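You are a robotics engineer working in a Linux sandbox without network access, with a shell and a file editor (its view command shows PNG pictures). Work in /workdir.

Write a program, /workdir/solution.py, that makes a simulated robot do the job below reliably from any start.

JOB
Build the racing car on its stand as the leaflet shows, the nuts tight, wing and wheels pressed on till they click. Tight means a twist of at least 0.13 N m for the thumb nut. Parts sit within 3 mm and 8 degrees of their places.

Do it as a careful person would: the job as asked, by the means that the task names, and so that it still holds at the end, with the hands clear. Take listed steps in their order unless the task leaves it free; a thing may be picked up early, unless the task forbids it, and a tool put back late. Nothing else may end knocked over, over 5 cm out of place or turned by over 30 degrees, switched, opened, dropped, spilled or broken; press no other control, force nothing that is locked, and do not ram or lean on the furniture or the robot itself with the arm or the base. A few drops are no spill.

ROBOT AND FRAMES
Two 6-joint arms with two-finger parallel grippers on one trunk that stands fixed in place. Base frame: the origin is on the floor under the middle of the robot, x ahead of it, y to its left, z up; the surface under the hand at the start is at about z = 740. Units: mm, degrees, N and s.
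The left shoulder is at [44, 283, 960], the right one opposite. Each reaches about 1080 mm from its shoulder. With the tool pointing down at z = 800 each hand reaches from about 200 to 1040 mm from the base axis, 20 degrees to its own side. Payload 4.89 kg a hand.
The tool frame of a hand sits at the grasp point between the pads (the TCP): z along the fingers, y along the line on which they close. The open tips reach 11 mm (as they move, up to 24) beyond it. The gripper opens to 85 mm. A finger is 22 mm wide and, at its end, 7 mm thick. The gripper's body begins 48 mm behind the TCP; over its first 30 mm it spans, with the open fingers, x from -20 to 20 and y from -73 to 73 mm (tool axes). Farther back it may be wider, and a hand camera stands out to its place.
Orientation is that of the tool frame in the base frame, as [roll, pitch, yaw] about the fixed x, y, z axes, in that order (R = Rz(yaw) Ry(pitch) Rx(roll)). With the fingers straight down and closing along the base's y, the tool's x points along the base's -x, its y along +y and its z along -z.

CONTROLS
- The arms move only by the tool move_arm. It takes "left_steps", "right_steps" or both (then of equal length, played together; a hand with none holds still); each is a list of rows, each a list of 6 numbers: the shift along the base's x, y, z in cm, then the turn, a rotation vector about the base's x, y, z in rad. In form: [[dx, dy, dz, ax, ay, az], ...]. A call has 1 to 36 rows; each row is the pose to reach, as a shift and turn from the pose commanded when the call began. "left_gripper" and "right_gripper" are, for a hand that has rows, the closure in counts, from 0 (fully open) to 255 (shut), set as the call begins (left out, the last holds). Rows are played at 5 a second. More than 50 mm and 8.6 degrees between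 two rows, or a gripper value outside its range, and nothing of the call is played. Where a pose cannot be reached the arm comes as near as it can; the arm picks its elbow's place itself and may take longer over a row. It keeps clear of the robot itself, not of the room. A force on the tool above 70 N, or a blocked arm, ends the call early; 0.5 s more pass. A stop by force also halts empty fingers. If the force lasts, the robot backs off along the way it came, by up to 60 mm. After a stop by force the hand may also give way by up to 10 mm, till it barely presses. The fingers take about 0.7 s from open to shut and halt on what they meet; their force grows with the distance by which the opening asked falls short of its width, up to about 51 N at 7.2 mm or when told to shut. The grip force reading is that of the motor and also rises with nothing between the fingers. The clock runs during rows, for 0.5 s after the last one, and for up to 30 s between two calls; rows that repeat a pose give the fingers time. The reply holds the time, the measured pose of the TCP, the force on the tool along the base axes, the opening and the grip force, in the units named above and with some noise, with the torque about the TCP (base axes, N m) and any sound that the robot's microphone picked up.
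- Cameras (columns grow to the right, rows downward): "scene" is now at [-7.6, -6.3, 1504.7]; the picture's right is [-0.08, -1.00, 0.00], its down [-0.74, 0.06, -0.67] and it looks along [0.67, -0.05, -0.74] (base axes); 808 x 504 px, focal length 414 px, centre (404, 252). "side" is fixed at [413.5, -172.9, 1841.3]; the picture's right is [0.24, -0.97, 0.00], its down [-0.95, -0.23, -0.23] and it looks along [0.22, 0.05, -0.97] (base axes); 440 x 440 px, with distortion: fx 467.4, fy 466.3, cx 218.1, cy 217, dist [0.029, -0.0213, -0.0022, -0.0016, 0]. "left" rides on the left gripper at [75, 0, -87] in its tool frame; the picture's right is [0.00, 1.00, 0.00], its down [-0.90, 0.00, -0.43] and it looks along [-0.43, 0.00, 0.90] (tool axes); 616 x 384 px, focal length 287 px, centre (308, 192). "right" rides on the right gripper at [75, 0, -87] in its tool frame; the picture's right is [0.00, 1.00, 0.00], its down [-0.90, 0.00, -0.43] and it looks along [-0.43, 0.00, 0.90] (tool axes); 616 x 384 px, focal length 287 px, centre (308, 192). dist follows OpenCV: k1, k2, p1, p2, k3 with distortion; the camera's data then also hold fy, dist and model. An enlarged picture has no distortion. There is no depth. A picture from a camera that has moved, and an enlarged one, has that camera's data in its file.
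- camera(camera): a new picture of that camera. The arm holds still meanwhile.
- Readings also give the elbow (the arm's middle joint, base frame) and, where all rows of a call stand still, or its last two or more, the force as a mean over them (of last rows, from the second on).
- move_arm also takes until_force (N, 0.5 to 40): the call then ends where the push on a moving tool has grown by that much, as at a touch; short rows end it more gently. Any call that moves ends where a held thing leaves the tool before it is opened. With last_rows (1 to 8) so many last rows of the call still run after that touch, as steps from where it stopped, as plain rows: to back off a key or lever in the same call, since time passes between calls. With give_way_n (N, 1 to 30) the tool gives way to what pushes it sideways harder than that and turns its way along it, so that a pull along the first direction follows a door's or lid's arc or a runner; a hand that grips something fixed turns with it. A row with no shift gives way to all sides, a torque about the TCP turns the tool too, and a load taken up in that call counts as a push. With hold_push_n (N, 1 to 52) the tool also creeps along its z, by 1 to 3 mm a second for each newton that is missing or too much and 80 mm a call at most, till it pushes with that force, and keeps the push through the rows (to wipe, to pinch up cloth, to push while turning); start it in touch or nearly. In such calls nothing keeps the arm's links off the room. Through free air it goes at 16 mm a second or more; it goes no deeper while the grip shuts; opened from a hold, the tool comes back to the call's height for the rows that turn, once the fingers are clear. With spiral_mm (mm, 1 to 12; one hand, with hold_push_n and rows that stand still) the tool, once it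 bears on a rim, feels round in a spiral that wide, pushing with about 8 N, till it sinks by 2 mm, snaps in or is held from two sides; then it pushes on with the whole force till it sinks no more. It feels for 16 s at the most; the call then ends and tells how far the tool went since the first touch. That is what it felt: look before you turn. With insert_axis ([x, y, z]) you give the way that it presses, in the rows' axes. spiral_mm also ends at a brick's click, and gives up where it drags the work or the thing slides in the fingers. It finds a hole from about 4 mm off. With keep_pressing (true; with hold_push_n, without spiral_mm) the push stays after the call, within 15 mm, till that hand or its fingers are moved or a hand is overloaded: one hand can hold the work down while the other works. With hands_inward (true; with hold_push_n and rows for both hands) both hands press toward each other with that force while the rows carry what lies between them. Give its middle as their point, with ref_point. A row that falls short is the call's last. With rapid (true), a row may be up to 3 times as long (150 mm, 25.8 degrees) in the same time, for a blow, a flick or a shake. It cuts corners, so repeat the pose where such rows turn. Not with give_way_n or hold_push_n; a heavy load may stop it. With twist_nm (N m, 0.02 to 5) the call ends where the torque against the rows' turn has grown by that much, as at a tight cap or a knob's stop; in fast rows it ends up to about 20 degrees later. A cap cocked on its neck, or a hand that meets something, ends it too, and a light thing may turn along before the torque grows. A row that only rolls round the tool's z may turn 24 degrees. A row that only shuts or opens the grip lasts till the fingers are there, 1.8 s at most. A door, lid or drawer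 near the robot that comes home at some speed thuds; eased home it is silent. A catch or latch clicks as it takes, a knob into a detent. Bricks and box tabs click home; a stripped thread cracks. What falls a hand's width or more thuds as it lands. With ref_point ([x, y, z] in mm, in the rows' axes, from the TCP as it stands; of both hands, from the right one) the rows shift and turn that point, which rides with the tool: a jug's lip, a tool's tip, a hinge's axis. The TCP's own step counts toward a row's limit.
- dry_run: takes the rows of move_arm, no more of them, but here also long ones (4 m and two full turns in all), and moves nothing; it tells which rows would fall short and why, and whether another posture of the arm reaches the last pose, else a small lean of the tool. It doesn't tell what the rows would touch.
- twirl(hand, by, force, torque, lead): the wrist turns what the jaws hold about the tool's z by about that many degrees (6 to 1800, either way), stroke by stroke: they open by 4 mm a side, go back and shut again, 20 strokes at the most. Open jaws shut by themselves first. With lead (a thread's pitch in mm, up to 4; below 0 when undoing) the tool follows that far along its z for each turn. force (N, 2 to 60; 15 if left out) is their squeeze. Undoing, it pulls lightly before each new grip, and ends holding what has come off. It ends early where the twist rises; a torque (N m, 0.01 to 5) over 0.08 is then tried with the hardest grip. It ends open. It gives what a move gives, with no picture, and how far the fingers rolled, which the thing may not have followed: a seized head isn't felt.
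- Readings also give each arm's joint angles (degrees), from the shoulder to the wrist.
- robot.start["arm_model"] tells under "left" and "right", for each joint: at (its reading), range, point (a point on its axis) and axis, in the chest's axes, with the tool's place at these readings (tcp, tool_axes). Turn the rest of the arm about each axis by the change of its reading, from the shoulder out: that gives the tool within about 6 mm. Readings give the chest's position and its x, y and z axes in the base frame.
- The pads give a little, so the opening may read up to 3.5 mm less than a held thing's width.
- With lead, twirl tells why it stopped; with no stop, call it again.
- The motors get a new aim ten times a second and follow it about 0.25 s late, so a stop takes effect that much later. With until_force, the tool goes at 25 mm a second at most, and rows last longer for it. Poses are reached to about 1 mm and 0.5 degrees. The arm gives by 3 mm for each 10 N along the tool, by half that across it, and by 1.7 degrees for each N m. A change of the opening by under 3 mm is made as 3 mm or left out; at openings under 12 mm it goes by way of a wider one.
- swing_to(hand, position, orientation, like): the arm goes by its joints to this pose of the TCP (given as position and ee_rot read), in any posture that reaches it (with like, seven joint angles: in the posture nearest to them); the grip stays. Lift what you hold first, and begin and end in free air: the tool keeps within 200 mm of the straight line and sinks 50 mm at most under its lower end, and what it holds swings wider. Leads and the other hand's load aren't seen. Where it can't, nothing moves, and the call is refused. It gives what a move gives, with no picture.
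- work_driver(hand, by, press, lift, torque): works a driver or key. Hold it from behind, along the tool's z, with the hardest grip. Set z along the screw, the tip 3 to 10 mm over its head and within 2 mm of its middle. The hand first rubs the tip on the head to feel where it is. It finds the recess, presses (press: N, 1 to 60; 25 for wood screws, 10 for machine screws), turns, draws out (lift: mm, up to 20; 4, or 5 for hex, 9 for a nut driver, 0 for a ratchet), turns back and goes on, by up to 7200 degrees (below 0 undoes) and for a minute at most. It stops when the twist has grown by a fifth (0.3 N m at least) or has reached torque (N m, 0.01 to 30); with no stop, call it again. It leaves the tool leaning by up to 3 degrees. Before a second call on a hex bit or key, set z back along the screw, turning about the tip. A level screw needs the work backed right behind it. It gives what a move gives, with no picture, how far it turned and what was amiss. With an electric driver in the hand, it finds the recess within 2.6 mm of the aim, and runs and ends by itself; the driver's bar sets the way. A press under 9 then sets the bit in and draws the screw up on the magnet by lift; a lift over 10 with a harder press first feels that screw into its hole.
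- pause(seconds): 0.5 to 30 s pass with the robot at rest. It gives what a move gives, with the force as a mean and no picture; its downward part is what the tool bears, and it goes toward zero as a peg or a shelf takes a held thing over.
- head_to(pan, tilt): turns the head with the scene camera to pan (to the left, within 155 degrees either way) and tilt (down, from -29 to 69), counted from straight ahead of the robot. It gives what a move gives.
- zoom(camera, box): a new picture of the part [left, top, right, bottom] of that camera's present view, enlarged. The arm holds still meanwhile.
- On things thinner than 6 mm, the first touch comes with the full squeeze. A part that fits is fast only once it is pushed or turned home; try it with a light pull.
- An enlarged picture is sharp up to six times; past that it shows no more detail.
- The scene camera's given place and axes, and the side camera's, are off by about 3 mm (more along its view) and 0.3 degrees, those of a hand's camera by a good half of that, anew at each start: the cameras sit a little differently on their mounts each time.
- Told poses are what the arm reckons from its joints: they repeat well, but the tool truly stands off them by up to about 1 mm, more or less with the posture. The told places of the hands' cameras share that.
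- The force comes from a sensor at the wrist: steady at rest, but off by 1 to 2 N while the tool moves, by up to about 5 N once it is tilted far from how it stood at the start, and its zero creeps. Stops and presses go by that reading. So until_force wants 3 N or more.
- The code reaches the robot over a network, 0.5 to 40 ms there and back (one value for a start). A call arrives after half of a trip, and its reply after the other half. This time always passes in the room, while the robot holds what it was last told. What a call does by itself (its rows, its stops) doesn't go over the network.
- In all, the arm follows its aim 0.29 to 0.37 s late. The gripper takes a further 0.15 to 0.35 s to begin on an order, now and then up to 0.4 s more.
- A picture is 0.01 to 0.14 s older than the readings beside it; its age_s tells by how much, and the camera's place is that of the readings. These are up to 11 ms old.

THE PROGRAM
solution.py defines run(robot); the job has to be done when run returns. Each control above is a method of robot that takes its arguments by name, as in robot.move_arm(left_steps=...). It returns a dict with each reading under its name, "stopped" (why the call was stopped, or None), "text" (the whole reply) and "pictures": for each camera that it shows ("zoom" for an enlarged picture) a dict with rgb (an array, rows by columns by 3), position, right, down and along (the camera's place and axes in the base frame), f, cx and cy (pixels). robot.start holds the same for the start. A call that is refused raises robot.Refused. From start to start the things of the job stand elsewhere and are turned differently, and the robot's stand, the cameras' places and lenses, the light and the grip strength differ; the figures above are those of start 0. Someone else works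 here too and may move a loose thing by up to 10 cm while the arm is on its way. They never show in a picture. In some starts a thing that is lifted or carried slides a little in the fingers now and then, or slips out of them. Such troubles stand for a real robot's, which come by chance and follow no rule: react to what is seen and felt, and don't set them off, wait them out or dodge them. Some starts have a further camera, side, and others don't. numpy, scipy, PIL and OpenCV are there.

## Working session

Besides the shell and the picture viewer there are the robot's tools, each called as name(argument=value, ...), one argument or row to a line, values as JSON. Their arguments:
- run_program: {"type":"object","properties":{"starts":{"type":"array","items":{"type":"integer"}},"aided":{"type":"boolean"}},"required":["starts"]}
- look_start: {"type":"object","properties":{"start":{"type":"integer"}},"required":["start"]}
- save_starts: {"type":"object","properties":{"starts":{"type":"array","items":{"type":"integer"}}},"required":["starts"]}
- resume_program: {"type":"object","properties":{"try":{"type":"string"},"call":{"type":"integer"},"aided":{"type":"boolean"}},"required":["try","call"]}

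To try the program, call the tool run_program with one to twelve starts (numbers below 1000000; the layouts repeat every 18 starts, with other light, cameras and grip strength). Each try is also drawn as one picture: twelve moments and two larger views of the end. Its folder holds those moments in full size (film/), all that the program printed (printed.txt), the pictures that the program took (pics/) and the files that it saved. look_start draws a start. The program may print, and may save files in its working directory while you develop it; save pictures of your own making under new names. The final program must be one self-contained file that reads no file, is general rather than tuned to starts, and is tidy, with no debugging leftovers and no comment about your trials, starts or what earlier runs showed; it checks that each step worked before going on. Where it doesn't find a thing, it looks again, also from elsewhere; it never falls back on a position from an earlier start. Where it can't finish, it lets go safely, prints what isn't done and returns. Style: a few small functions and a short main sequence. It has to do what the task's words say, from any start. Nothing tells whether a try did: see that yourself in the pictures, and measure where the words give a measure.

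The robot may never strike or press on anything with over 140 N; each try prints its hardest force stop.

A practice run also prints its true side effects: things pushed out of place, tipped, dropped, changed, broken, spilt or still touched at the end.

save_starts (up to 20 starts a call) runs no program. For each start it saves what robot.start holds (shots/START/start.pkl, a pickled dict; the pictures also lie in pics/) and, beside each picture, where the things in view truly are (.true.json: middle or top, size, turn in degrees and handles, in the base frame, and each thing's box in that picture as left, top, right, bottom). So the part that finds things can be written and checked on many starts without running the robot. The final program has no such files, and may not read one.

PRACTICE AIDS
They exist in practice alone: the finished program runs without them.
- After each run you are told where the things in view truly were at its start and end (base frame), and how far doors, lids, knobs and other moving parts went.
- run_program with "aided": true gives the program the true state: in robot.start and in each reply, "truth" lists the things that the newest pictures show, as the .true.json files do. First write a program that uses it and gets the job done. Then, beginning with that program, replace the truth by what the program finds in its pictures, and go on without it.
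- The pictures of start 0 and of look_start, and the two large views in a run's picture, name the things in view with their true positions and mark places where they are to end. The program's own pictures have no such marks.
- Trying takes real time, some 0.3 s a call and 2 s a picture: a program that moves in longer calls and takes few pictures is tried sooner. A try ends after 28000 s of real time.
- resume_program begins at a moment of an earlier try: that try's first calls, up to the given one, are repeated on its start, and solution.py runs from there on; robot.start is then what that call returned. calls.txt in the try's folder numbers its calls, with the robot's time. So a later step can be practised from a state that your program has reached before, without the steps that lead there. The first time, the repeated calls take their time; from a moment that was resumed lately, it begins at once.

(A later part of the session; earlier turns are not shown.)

```bash
cd /workdir; cat src/g_finding.py; cat dev/build.py dev/wrap.py dev/replay.py dev/lg.sh
```

```text
# ---------------------------------------------------------------- finding things

def find_car(bench):
    """Finds the chassis with the head's camera, sets both hands' cameras up over it and measures it."""
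    for hand in bench.hands:
        park(bench, hand)
    told = bench.head.first
    bench.eye = shift(*told["position"])
    bench.eye[:3, :3] = Rotation.from_matrix(np.c_[told["right"], told["down"], told["along"]]).as_matrix()
    scene = bench.head.snap(bench.eye)
    rests = [(np.eye(4), 360)]
    sightings = [recognise([scene], CHASSIS, "dark", (x, y, TABLE), rests, 50)
                 for x, y, _ in colour_spots(scene, "dark", 50, 90, 10)]
    for _, seed in ranked(sightings)[:3]:
        poses = [pose for hand in bench.hands if (pose := meet_car(bench, hand, seed)) is not None]
        if len(poses) == 2:
            break
    else:
        raise Trouble("the chassis was not found")
    bench.stand, bench.car = poses[1], Thing(chassis, poses[1], True)
    seen = measure([scene], CHASSIS, bench.stand, (5, 5, 0, 0, 0, 0.3))[0]
    bench.eye = scene.pose = bench.stand @ inverse(seen) @ bench.eye
    leaflet = likeness(scene.behind([(CHASSIS, bench.stand)]), LEAFLET, "white", [bench.stand], 150)[0][1]
    leaflet = bench.stand @ shift(y=(inverse(bench.stand) @ leaflet)[1, 3])
    bench.fixtures = [(STAND, bench.stand), (LEAFLET, measure([scene], LEAFLET, leaflet, (0, 15, 0, 0, 0, 0))[0])]


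def meet_car(bench, hand, seed):
    """The pose of the chassis as a hand sees it near the seed, or None."""
    travel(bench, hand, shift(*seed[:2, 3] - (20, 0), TABLE + 220) @ DOWN, WIDEST)
    view, = hand.look(None)
    hand.calibrate()
    view, = hand.look(None)
    view = view.behind(hand.shapes())
    score, pose = recognise([view], CHASSIS, "dark", seed[:3, 3], [(np.eye(4), 360)], 50)
    pose = measure([view], CHASSIS, pose, (2, 2, 1, 0, 0, 1))[0]
    return pose if score > 0.45 else None


def head_views(bench):
    """Enlarged views from the head of all the table round the stand."""
    for hand in bench.hands:
        park(bench, hand)
    tiles = [[(x + dx, y + dy, 20) for dx in (-190, 190) for dy in (-250, 250)]
             for x in (-160, 140) for y in (-190, 190)]
    return [bench.head.snap(bench.eye, apply(bench.stand, tile)) for tile in tiles]


def clashes(bench, thing, pose, depth):
    """Whether a thing at this pose would lie deeper than this inside something else."""
    return any(collide(thing.kind.model, pose, model, where, -6 if model in (STAND, LEAFLET, CHASSIS) else -depth)
               or model.reach < 80 and apart(pose, where)[0] < 8
               for model, where in bench.shapes(thing) if model not in (RACK, BLOCK))


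def needed(bench, thing):
    """The score from which a sighting counts; what lies far out may well belong to other work."""
    return thing.kind.plain - bench.lenience + max(0, np.abs(thing.middle - bench.stand[:3, 3]).max() - 370) / 600


def spot(bench, views, kind, rests):
    """Adds the best sightings of a kind to the loose things, as far as some are missing."""
    sightings, blockers = [], bench.blockers()
    height, size = apply(rests[0][0], kind.model.middle)[2], int(np.clip(kind.model.reach, 24, 45))
    underside = kind.model.solids[0].colour if len(rests) > 1 else None
    for view, colour in product((view.behind(blockers) for view in views), {kind.colour, underside} - {None}):
        sightings += [recognise([view], kind.model, kind.colour, (x, y, TABLE), rests, 0.5 * kind.model.reach + 6)
                      for x, y, _ in colour_spots(view, colour, height, size, kind.count + 4)]
    for surplus, pose in ranked((score - 0.8 * needed(bench, Thing(kind, pose)), pose) for score, pose in sightings):
        thing = Thing(kind, pose)
        wrong = any(other.kind is kind and np.linalg.norm(other.middle - thing.middle) < 20 for other in bench.refuted)
        if surplus > 0 and bench.missing(kind) and not (wrong or clashes(bench, thing, pose, 2)):
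            bench.loose.append(thing)


def look_at(bench, thing, earlier=()):
    """A close view of a thing from the best side that has not been tried."""
    hand, tool = viewpoint(bench, thing, earlier)
    travel(bench, hand, tool, WIDEST)
    view, = hand.look(around(thing.middle, 1.3 * thing.kind.model.reach + 30))
    return view.behind(bench.blockers(thing))


def look_closer(bench, thing, views):
    """Settles how a thing that has been moved lies: a chassis may lean, and a box on its side hide its marks."""
    if thing is bench.car:
        sight_chassis(thing, views)
    for _ in range(3):
        thing.pose = way_round(views, thing.kind.model, thing.pose)
        top = thing.pose[:3, 2]
        if len(thing.kind.model.bodies) > 1 or top[2] < -0.7 or any(view.pose[:3, 2] @ top < -0.35 for view in views):
            return
        views = [*views, look_at(bench, thing, views)]


def confirm(bench, thing):
    """Has a hand measure a loose thing, and forgets it if it is not there.

    A thing that may have tumbled, or that is hard to make out, is looked at from more than one side.
    """
    kind, handled = thing.kind, thing.kind in bench.handled
    looks, rests = (kind.model, kind.colour), kind.rests if handled else kind.rests[:1]
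    views, matches = [look_at(bench, thing)] if handled else [], []
    slack, least = 110 if kind is chassis else 25 + 0.3 * kind.model.reach, needed(bench, thing)
    while len(views) < 3 and (not matches or 0.2 < matches[0][0] < least + 0.1):
        views.insert(0, look_at(bench, thing, views))
        latest = views[:1 + handled]
        matches = ranked([*matches, recognise(latest, *looks, (*thing.middle[:2], TABLE), rests, slack),
                          verdict(latest, *looks, thing.pose)])
    if handled and kind is not chassis and matches[0][0] < least + 0.1:
        score, pose = recognise_askew(views[:2], *looks, thing.pose, slack)
        if not clashes(bench, thing, pose, 5) and Thing(kind, pose).bottom > TABLE - 3:
            matches = ranked([*matches, (score - 0.05, pose)])
    if matches[0][0] > least:
        thing.pose, thing.sure = matches[0][1], True
        if handled:
            look_closer(bench, thing, views)
    elif thing is bench.car:
        raise Trouble("the chassis cannot be found")
    else:
        bench.loose.remove(thing)
        bench.refuted.append(thing)


def inspect(bench):
    """Has a hand look at each thing whose pose is in doubt."""
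    while doubtful := [thing for thing in (bench.car, *bench.loose) if not thing.sure]:
        confirm(bench, max(doubtful, key=lambda thing: (thing.kind is aerial, -thing.middle[1])))


def take_stock(bench, views):
    """Looks for all that is missing in these views; returns whether everything is accounted for."""
    for tumbled in (False, True):
        for _ in range(3):
            for kind in KINDS:
                if bench.missing(kind) and (kind in bench.handled or not tumbled):
                    spot(bench, views, kind, kind.rests[1:] if tumbled else kind.rests[:1])
            refuted = len(bench.refuted)
            inspect(bench)
            if len(bench.refuted) == refuted:
                break
    return not any(map(bench.missing, KINDS))


def sweep(bench):
    """Whole views from the hands, one after the other, that take in the table round the stand."""
    for (x, y, yaw), side in product(((-30, 170, -90), (-260, 80, 0), (60, 300, 0), (-200, 300, 0)), BOTH):
        hand = bench.hands[side < 0]
        tool = shift(*bench.stand[:2, 3] + (x, y * side), TABLE + 200) @ turn("z", yaw * side) @ DOWN
        if not hand.load and free(hand, tool, WIDEST, bench.obstacles(hand), 15):
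            travel(bench, hand, tool, WIDEST)
            yield hand.look(None)


def survey(bench, most=None):
    """Looks from one place after another until everything is accounted for; returns whether it is."""
    bench.refuted.clear()
    return any(take_stock(bench, views) for views in chain([head_views(bench)], islice(sweep(bench), most)))


def search_car(bench, kind):
    """Looks from two sides for a part that may have fallen on the car."""
    views = []
    while len(views) < 2 and bench.missing(kind):
        views.append(look_at(bench, bench.car, views))
        alike = [shape for shape in views[-1].blockers if any(solid.colour == kind.colour for solid in shape[0].solids)]
        for point in colour_spots(views[-1].behind(alike), kind.colour, 60, 30, 6):
            if bench.missing(kind) and (np.abs(apply(inverse(bench.car.pose), point)[:2]) < (160, 80)).all():
                bench.loose.append(Thing(kind, shift(*point - kind.model.middle)))
                inspect(bench)


def search(bench, kind):
    """The loose things of a kind; any that is missing is looked for in all ways to lie, on the table and the car."""
    inspect(bench)
    for lenience in (0, 0.06, 0.12):
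        if bench.missing(kind):
            bench.lenience = max(bench.lenience, lenience)
            bench.handled.add(kind)
            survey(bench, 0)
            search_car(bench, kind)
        if bench.missing(kind):
            survey(bench)
        if things := [thing for thing in bench.loose if thing.kind is kind]:
            return things
    raise Hopeless(f"the {kind.name} cannot be found")


def sight_load(hand, views):
    """Measures how the hand holds its load: much as it was taken, unless a slide along the fingers fits better."""
    views, pivot = [view.behind(hand.shapes()) for view in views], hand.pose @ shift(z=tip(hand.width) - 5)
    model, known, slack = hand.load.kind.model, hand.carried().pose, (0.4, 0.4, 1, 0.3, 2, 0.3)
    pose, share = measure(views, model, known, (0.8, 0.4, 0.3, 0.3, 1, 0.3), pivot)
    for slide, spread, doubt in ((2.5, slack, 0.003), (5, slack, 0.03), (-2.5, slack, 0.03),
                                 (0, (4, 0.5, 4, 0.5, 6, 0.5), 0.1)):
        slid, better = measure(views, model, shift(*slide * pivot[:3, 2]) @ known, spread, pivot)
        if better > share + doubt and apart(inverse(slid) @ pivot, inverse(pose) @ pivot)[0] > 1.6:
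            pose, share = slid, better
    hand.hold = inverse(pose) @ hand.pose
    return share


def sight_chassis(car, views):
    """Measures the chassis, which may have slid along its stand or have ridden up on a cheek.

    The fewer edges show, the better either has to fit to be believed.
    """
    pose = level = shift(*car.pose[:3, 3]) @ turn("z", heading(car.pose))
    doubt, share = 8 / (1 + sum(len(view.visible(CHASSIS, level)) for view in views)), 0
    for slide in sorted(range(-40, 41, 5), key=abs):
        if abs(slide) <= 10 or share < 0.4:
            slid, better = measure(views, CHASSIS, level @ shift(slide), (2, 1, 0.7, 0.1, 0.1, 0.8))
            if better > share + doubt * bool(slide):
                pose, share = slid, better
    tilted, better = measure(views, CHASSIS, pose, (1, 1, 1.5, 2, 2, 0.7))
    if better > share + doubt + 0.015 and apart(tilted, pose)[1] > 0.9:
        pose, share = tilted, better
    car.sure = share > 0.3
    if not car.sure:
        raise Trouble("the car is not where it should be")
    car.pose = pose


def sight_car(bench, hand, *frames):
    """Measures the chassis anew, and the hand's load; returns the views."""
    views = [view.behind(bench.blockers()) for view in hand.look(*frames)]
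    if hand.load is not bench.car:
        sight_chassis(bench.car, views)
    if hand.load:
        sight_load(hand, views)
    return views


def free_spots(bench, kind, ways, most):
    """Poses in which a thing can be left on bare table: so many for each of these ways to lie, the handiest first."""
    view = bench.head.snap(bench.eye).behind(bench.blockers())
    wood = view.from_above(coloured(view.rgb, "wood"), TABLE_GRID) > 0.5
    # The table's front face looks like more table top.
    wood = cv2.medianBlur(np.uint8(wood & np.roll(wood, 12, axis=1)), 5)
    room = 3 * cv2.distanceTransform(wood, cv2.DIST_L2, 5)
    shapes, margin = bench.shapes() + [(CHASSIS, bench.stand)], 20 if kind is chassis else 32
    places = sorted(product(range(-380, 40, 20), range(-320, 321, 20)), key=lambda p: np.hypot(p[0] + 150, 0.8 * p[1]))

    def roomy(pose):
        cells = np.int32((apply(pose, kind.model.points)[:, :2] - TABLE_GRID[0, 0, :2]) / 3)
        cells = np.clip(cells, 0, np.array(room.shape[::-1]) - 1)
        return (room[cells[:, 1], cells[:, 0]].min() > margin - 8
                and not any(collide(kind.model, pose, *shape, margin) for shape in shapes))

    for way in ways:
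        poses = (shift(*bench.stand[:2, 3] + place, TABLE) @ turn("z", yaw) @ way
                 for place, yaw in product(places, (0, 90, -90, 180, 45, -45, 135, -135)))
        yield from islice(filter(roomy, poses), most)
"""build.py [final | RUN CALL | -] [extra files]: concatenates src/*.py into solution.py (practice build unless 'final')"""
import sys, glob
args = sys.argv[1:] or ['-']
text = ''.join(open(f).read() for f in sorted(glob.glob('/workdir/src/?_*.py')))
if args[0] != 'final':
    wrap = open('/workdir/dev/wrap.py').read()
    if args[0] != '-':
        wrap = wrap.replace('STATE = None', f'STATE = ({args[0]!r}, {int(args[1])})'); args = args[1:]
    text += wrap + ''.join(open(f).read() for f in args[1:])
open('/workdir/solution.py', 'w').write(text); compile(text, 's', 'exec'); print('built', sys.argv[1:])


# ================================================================ practice-only logging
import pickle as _pk, time as _tm, traceback as _tb, os as _os, sys as _sys
np.set_printoptions(suppress=True, linewidth=200, precision=2)
_TN = {'finned controller': controller, 'small receiver': receiver, 'steering servo': servo, 'car motor': motor, 'car battery': battery, 'battery strap': strap,
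       'thumb nut': nut, 'aerial tube': aerial, 'rear wing': wing, 'front bumper': bumper, 'racing wheel': wheel, 'car chassis': chassis}
class _Spy:
    def __init__(s, robot, replay=()):
        s._on = 0; s.r, s.log, s.replay, s.t, s.truth, s.Refused = robot, [], list(replay), 0, None, robot.Refused
        s.start = s.replay.pop(0)[2] if s.replay else robot.start
        s.log.append(('start', {}, s._pack(s.start)))
        if replay: s.start = s._unpack(s.start)
    def _pack(s, r):
        r = dict(r); r['pictures'] = {k: dict(p, rgb=p['rgb'] if isinstance(p['rgb'], bytes) else cv2.imencode('.png', p['rgb'], [16, 1])[1].tobytes()) for k, p in (r.get('pictures') or {}).items()}
        return r
    def _unpack(s, r):
        return dict(r, pictures={k: dict(p, rgb=cv2.imdecode(np.frombuffer(p['rgb'], np.uint8), 1)) for k, p in r['pictures'].items()})
    def __getattr__(s, name):
        def call(**a):
            if len(s.log) > 2600: raise SystemExit('call cap')
            if s.replay:
                n, a0, r = s.replay.pop(0)
                if n != name: raise SystemExit(f'replay diverged at call {len(s.log)}: {n} vs {name}')
                s.log.append((n, a0, r)); r = s._unpack(r)
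            else:
                r = getattr(s.r, name)(**a); s.log.append((name, a, s._pack(r if name in ('camera', 'zoom') else dict(r, pictures={}))))
            s.t = r.get('t', s.t)
            if name in ('camera', 'zoom'): s.truth = r.get('truth')
            _T = {t['name']: t['centre'] for t in r.get('truth') or []}
            if 'front bumper' in _T and 'car chassis' in _T and getattr(s, '_on', 0) == 1 and _T['front bumper'][2] - _T['car chassis'][2] > -17.5 and abs(_T['front bumper'][1] - _T['car chassis'][1]) > 3.5:
                s._on = 2; _p('JUMP', _T['front bumper'], _T['car chassis'])
            odd = [l for l in r['text'].split('\n') if l and not l.startswith(('left', 'right', 'chest', 'head', 't:'))] if name not in ('camera', 'zoom') else []
            odd = [l[:110] for l in odd if 'changed by as much' not in l and not l.startswith('strokes')]
            if odd: _p('   !', name, odd)
            return r
        return call
_S = None
_out = None
def _p(*a): print(f'[{len(_S.log) - 1} {_S.t:.0f}s]', *a, flush=True, file=_out)
def _six(T): return np.r_[T[:3, 3], np.degrees(Rotation.from_matrix(T[:3, :3]).as_rotvec())]
def _xyh(T): return np.r_[T[:3, 3], heading(T)].round(1)
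def _true(kind, point):
    c = [t for t in _S.truth or [] if _TN.get(t['name']) is kind]
    if not c: return ''
    t = min(c, key=lambda t: np.linalg.norm(t['centre'] - point)); return f"true-est {(t['centre'] - point).round(1)} yaw {t.get('yaw')} tilt {t.get('tilt')}"
def _hook(name, after=None, before=None):
    f = globals()[name]
    def g(*a, **k):
        t0 = _tm.process_time(); b = before(*a, **k) if before else None
        r = f(*a, **k)
        if after: after(r, b, _tm.process_time() - t0, *a, **k)
        return r
    globals()[name] = g
_last = {}
def _keep(n): return lambda r, *a, **k: _last.__setitem__(n, r)
_hook('recognise_askew', lambda r, b, t, *a: _p('  askew', f'{r[0]:.2f}', _six(r[1]).round(1), f'{t:.0f}s'))
_hook('unseated', lambda r, b, t, bench: _p('UNSEATED', [k.name for k, _ in r]))
_hook('verdict', lambda r, b, t, *a: (len(a) < 5 or a[4] != (3, 5, 3, 3, 3, 6)) and _last.__setitem__('verdict', r)); _hook('ranked', _keep('ranked')); _hook('measure', lambda r, b, t, views, model, *a: model is CHASSIS and _last.__setitem__('carshare', r[1]))
_lean = lambda T: round(np.degrees(np.arccos(min(1, -T[2, 2]))))
_hook('find_car', lambda r, b, t, bench: _p('car', _xyh(bench.stand), 'leaflet y', (inverse(bench.stand) @ bench.fixtures[1][1])[1, 3].round(), [_six(inverse(CAMERA) @ h.mount) for h in bench.hands]))
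_hook('spot', lambda r, b, t, bench, views, kind, rests: _p('spot', kind.name, [_xyh(x.pose).round().tolist() for x in bench.loose[b:]], f'{t:.1f}s'), lambda bench, *a: len(bench.loose))
_hook('confirm', lambda r, b, t, bench, thing: _p('confirm', thing.kind.name, round(thing.kind.tumbled(thing.pose)), thing.sure, f"{_last['ranked'][0][0]:.2f} v{sum(n == 'zoom' for n, _, _ in _S.log[b[1]:])}", _xyh(thing.pose), 'moved', np.round(apart(b[0], thing.pose), 1), _true(thing.kind, thing.middle)), lambda bench, thing: (thing.pose, len(_S.log)))
_hook('lies_as_known', lambda r, b, t, bench, hand, thing: _p('last look', thing.kind.name, r, f"{_last['verdict'][0]:.2f}", np.round(apart(b, _last['verdict'][1]), 1), _true(thing.kind, thing.middle)), lambda bench, hand, thing: _last.__setitem__('verdict', (-1, thing.pose)) or thing.pose)
_hook('plan_grasp', lambda r, b, t, bench, thing, goals, hands, seated=False: _p('plan', thing.kind.name, 'seat' if seated else 'aside', r and (r.hand.side, _lean(r.tool), _lean(r.goal @ r.hold), apply(r.hold, (0, 0, tip(r.width))).round(1), _xyh(r.goal).round()), f'{t:.1f}s'))
_hook('plan_handover', lambda r, b, t, bench, thing, *a: _p('plan', thing.kind.name, 'over', r and [(g.hand.side, _lean(g.tool), _lean(g.goal @ g.hold), apply(g.hold, (0, 0, tip(g.width))).round(1)) for g in r], f'{t:.1f}s'))
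_hook('plan_drag', lambda r, b, t, bench, thing: _p('plan', thing.kind.name, 'drag', r and (r[0].side, _lean(r[2]), r[3][:2, 3]), f'{t:.1f}s'))
_hook('pick', lambda r, b, t, bench, thing, grasp: _p('picked', thing.kind.name, grasp.hand.opening))
_hook('sight_load', lambda r, b, t, hand, views: _p('  hold', f'{r:.2f}', _six(inverse(shift(z=tip(hand.width) - 5)) @ inverse(hand.hold) @ b @ shift(z=tip(hand.width) - 5))), lambda hand, views: hand.hold)
_hook('sight_car', lambda r, b, t, bench, hand, *f: _p('  car', hand.side, _six(inverse(bench.stand) @ bench.car.pose), f"{_last.get('carshare', 0):.2f}"))
_hook('sits', lambda r, b, t, bench, kind, seat, hand=None: _p('SEAT', kind.name, r, len(_S.log) - b, f"{_last['verdict'][0]:.2f}", _six(inverse(bench.car.pose @ seat) @ _last['verdict'][1]).round(1), _true(kind, apply(bench.car.pose @ seat, kind.model.middle))), lambda *a: len(_S.log))
_hook('off_seat', lambda r, b, t, *a: _sys._getframe(2).f_code.co_name == 'insert' and r[0] < a[1].load.kind.travel + 1.6 and _p('  left', round(r[0], 2), r[1]))
def _bump(r, b, t, bench, hand, *f):
    if any(k is bumper for k, _ in bench.fitted):
        _S._on = _S._on or 1; seat = bench.car.pose @ shift(-128, 0, 43)
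        vs = [v.behind(s for s in v.blockers if s[0] is not BUMPER) for v in r]; n = sum(len(v.visible(BUMPER, seat)) for v in vs)
        if n > 150:
            p, share = measure(vs, BUMPER, seat, (1, 1, .3, .1, .1, 1.5)); _p('  bump', n, f'{share:.2f}', _six(inverse(seat) @ p)[[0, 1, 5]])
_hook('sight_car', _bump)
_feel = Hand.feel
def _feel2(h, goal, force, step):
    r = _feel(h, goal, force, step)
    if _sys._getframe(1).f_code.co_name != 'insert' and (r or step < 2): _p('  feel', r, 'goal-pose', gap(h.pose, goal)[0], 'F', h.force)
    return r
Hand.feel = _feel2
_play = play
def play(robot, paths, *a, **k):
    r = _play(robot, paths, *a, **k)
    if len(paths) > 1 and _sys._getframe(2).f_locals.get('force', 0) in (5, 10, 15, 19, 28, 30, 37, 45, 46, 54, 57) or 'snap' in r['text'] and len(paths) > 1: _p('  sq', *[f'{h.side[0]} {h.pose[:3, 3]} F{h.force - h.idle_force}' for h in paths])
    return r
_print = print
def print(*a, **k):
    if 'file' not in k and str(a[0]).startswith(('Setback', 'Stopped')):
        _p('TROUBLE', a[0], [f.name for f in _tb.extract_tb(_sys.exc_info()[2]) if f.name != 'g'][1:])
    _print(*a, **k)

def _names(): return {id(v): k for k, v in globals().items() if isinstance(v, (Model, Kind)) and not k.startswith('_')}
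def _dump(b):
    n = _names(); cam = lambda c: (dict(c.first, rgb=np.zeros_like(c.first['rgb'])), c.gains)
    return dict(eye=b.eye, car=b.car.pose, stand=b.stand, fixtures=[(n[id(m)], p) for m, p in b.fixtures], loose=[(n[id(t.kind)], t.pose, t.sure) for t in b.loose],
                fitted=[(n[id(k)], s) for k, s in b.fitted], head=cam(b.head), hands=[(h.mount, h.aim, h.pose, h.opening, cam(h.camera)) for h in b.hands])
def _load(b, d):
    g = globals()
    b.eye, b.car, b.stand = d['eye'], Thing(chassis, d['car'], True), d['stand']
    b.fixtures = [(g[m], p) for m, p in d['fixtures']]; b.loose = [Thing(g[k], p, s) for k, p, s in d['loose']]; b.fitted = [(g[k], s) for k, s in d['fitted']]
    b.head.first, b.head.gains = d['head']
    for h, (h.mount, h.aim, h.pose, h.opening, (h.camera.first, h.camera.gains)) in zip(b.hands, d['hands']): pass
_states = {}
def _save(r, b, t, bench, *a):
    _states[len(_S.log) - 1] = _dump(bench); _p('STATE', len(bench.fitted))
_hook('fit', _save); _hook('seat_chassis', _save)
_run = run
REPLAY = None
STATE = None
def run(robot):
    global _S, _out, find_car, clear_stand, seat_chassis, STEPS
    if not type(robot).__name__ == 'Off': _out = open('log.txt', 'w')
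    _S = _Spy(robot, _pk.load(open(REPLAY[0], 'rb'))[:REPLAY[1] + 1] if REPLAY else ())
    if STATE:
        state = _pk.load(open(f'/workdir/runs/{STATE[0]}/states.pkl', 'rb'))[STATE[1]]
        if not REPLAY:
            whole = _pk.load(open(f'/workdir/runs/{STATE[0]}/log.pkl', 'rb'))
            _S.start = _S._unpack(whole[0][2]); _S.log = whole[:1] + [(n, a, dict(r, pictures={})) for n, a, r in whole[1:STATE[1] + 1]]
        else:
            _S.log += [(n, a, r) for n, a, r in _S.replay[:STATE[1]]]; _S.replay = _S.replay[STATE[1]:]
        _states[STATE[1]] = state
        find_car, clear_stand, seat_chassis, STEPS = lambda bench: _load(bench, state), lambda bench: None, lambda bench: None, STEPS[len(state['fitted']):]
    t0 = _tm.time()
    try: _run(_S)
    except SystemExit as e: _p("exit", e)
    except BaseException: _p(_tb.format_exc()); print(_tb.format_exc()[-300:])
    finally:
        _p('END real', round(_tm.time() - t0), 'cpu', round(_tm.process_time()))
        if not type(robot).__name__ == 'Off': _pk.dump(_S.log, open('log.pkl', 'wb')); _pk.dump(_states, open('states.pkl', 'wb'))
"""replay.py RUN [NCALLS]: runs the present sources on the recorded replies; import and use go(run, n) for the state"""
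from lib import *
import lib, glob
exec(compile(open('/workdir/dev/wrap.py').read(),'wrap.py','exec'),vars(lib))
class Off:
    offline=True; Refused=KeyError
    def __getattr__(s,n): raise SystemExit('end of the record')
_B=lib.Bench.__init__
def _init(s,r): _B(s,r); lib.BENCH=s
lib.Bench.__init__=_init
def go(run,n=10**6,state=None):
    lib.STATE=state and (run,state); lib.REPLAY=(glob.glob(f'/workdir/runs/{run}*/log.pkl')[0],n); lib.run(Off()); return lib.BENCH
if __name__=='__main__': go(sys.argv[1],int(sys.argv[2]) if sys.argv[2:] else 10**6)
VERD=[]
_v=lib.verdict
def _vv(view,model,colour,pose,*a):
    r=_v(view,model,colour,pose,*a); VERD.append((len(lib._S.log)-1,view,model,colour,r[1],r[0])); return r
lib.verdict=_vv
def tile(v,model,pose,text='',size=300,cl=True):
    p=v.cut(apply(pose,model.middle),model.reach+12,(model.reach+12)*2/size); p.blockers=v.blockers
    a=overlay(p,[(model,pose)]); cv2.putText(a,text,(2,12),0,.45,(0,255,255),1); c=classes(p); hd=p.hidden(apply(pose,model.middle)[2]-2); c[hd]=c[hd]//2+60
    a=cv2.resize(a,(size,size)); c=cv2.resize(c,(size,size))
    return np.hstack([a,c]) if cl else a
def best_at(n): return max((x for x in VERD if x[0]==n),key=lambda x:x[-1])
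def quiet(): lib._out=open('/dev/null','w')
#!/bin/sh
# lg.sh [RUN]: short log
for d in $(ls -d /workdir/runs/${1:-$(ls /workdir/runs | tail -1 | cut -c1-3)}*); do echo "== $d"; grep -v 'spot\|confirm.*True\|  car\|  hold\|last look.*True\|picked\|  sq\|STATE\|  left\|  feel' $d/log.txt | cut -c1-${W:-190} | sed 's/  */ /g; s/array//g'; done
```

```bash
cd /workdir; cat dev/xhaz2.py; cat dev/xcreep.py
```

```text
# ---- experiment: bumper alone, then the chassis is held still or wiggled
def _rel(r):
    T = {t['name']: t for t in r.get('truth') or []}
    if 'front bumper' not in T or 'car chassis' not in T: return None
    b, c = T['front bumper'], T['car chassis']
    return (np.array(b['centre']) - c['centre']).astype(int).tolist() + [int((b['yaw'] - c['yaw'] + 90) % 180 - 90)]
def _run(robot):
    bench = Bench(robot); persist(bench, find_car)
    spot(bench, head_views(bench), bumper, bumper.rests[:1]); inspect(bench)
    if not bench.loose: return
    persist(bench, fit, *STEPS[10])
    left, hand = bench.hands
    for h in bench.hands: park(bench, h)
    grasp = plan_grasp(bench, bench.car, [bench.stand], [hand], seated=True)
    travel(bench, hand, grasp.way_out, grasp.width + 8); hand.feel(grasp.tool, 6, 4); hand.grip(0); home = hand.aim; hand.way_out = grasp.way_out
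    rng = np.random.default_rng(); car = bench.car.pose
    def tool(x, y, z): return car @ shift(x, y, z) @ turn('y', -12) @ turn('x', -12) @ DOWN @ shift(z=-tip(0))
    left.grip(0); left.follow(straight(1, left.aim, tool(-175, 60, 250), 45)); left.move(tool(-175, 60, 52))
    def wedged(r, what):
        o = _rel(r)
        if o and o[2] > -17.5 and max(abs(o[1]), abs(o[3])) > 2: _p('WEDGE', what, o); raise SystemExit('wedged')
        return o
    for k in range(16):
        how = ['L', 'R', 'M', 'E'][k % 4] if k < 4 else rng.choice(list('LRME'))
        a, b = ((-128, 62, 52), (-128, 50, 52)) if how == 'E' else [(x, dict(L=40, R=-40, M=0)[how], 52) for x in (-155, -143)]
        left.follow(left.line(tool(-165, a[1], 52), 30) + [tool(*a)])
        hit = left.feel(tool(*b), 3, 2); f = left.force
        r = play(robot, {left: [tool(*a), tool(-165, a[1], 52)]}); out = [wedged(r, how + ' push')]
        out.append(wedged(robot.pause(seconds=8), how + ' still'))
        for _ in range(2):
            poses = [shift(*rng.uniform(-1.5, 1.5, 2), 0) @ home @ turn('z', rng.uniform(-1.2, 1.2)) for _ in range(11)] + [home]
            out.append(wedged(play(robot, {hand: [p for p in poses for _ in range(3)]}), how + ' moving'))
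        _p('block', k, how, hit, f, out)

# ---- experiment: presses a wedged bumper down
def _tb_():
    T = {t['name']: t for t in next(r['truth'] for _, _, r in _S.log[::-1] if r.get('truth'))}
    return [(T[n]['centre'], T[n]['yaw'], T[n]['tilt']) for n in ('front bumper', 'car chassis') if n in T]
def straighten(bench, slack):
    left, right = bench.hands
    ways = {}
    for hand, spot in ((right, shift(-130, 5, 66.4) @ turn('x', 15)), (left, shift(124, 0, 106) @ turn('x', -15))):
        touch = bench.car.pose @ spot @ DOWN @ shift(z=-tip(0))
        travel(bench, hand, shift(z=50) @ touch, 0)
        hand.way_out = hand.aim
        hand.feel(shift(z=6) @ touch, 5, 4); hand.look(); hand.idle_force = hand.force
        hand.feel(shift(z=1) @ touch, 3, 1); ways[hand] = -UP
    for force in (3, 4, 5, 8, 12, 18, 25, 32, 40, 48, 55, 55):
        push_with(bench, ways, force); _p('push', force, right.pose[:3, 3], right.force, left.force, _tb_())
    for _ in range(4):
        r = bench.robot.pause(seconds=5); right.read(r); left.read(r); _p('hold', right.pose[:3, 3], right.force, left.force, _tb_())
    raise SystemExit('done')
```

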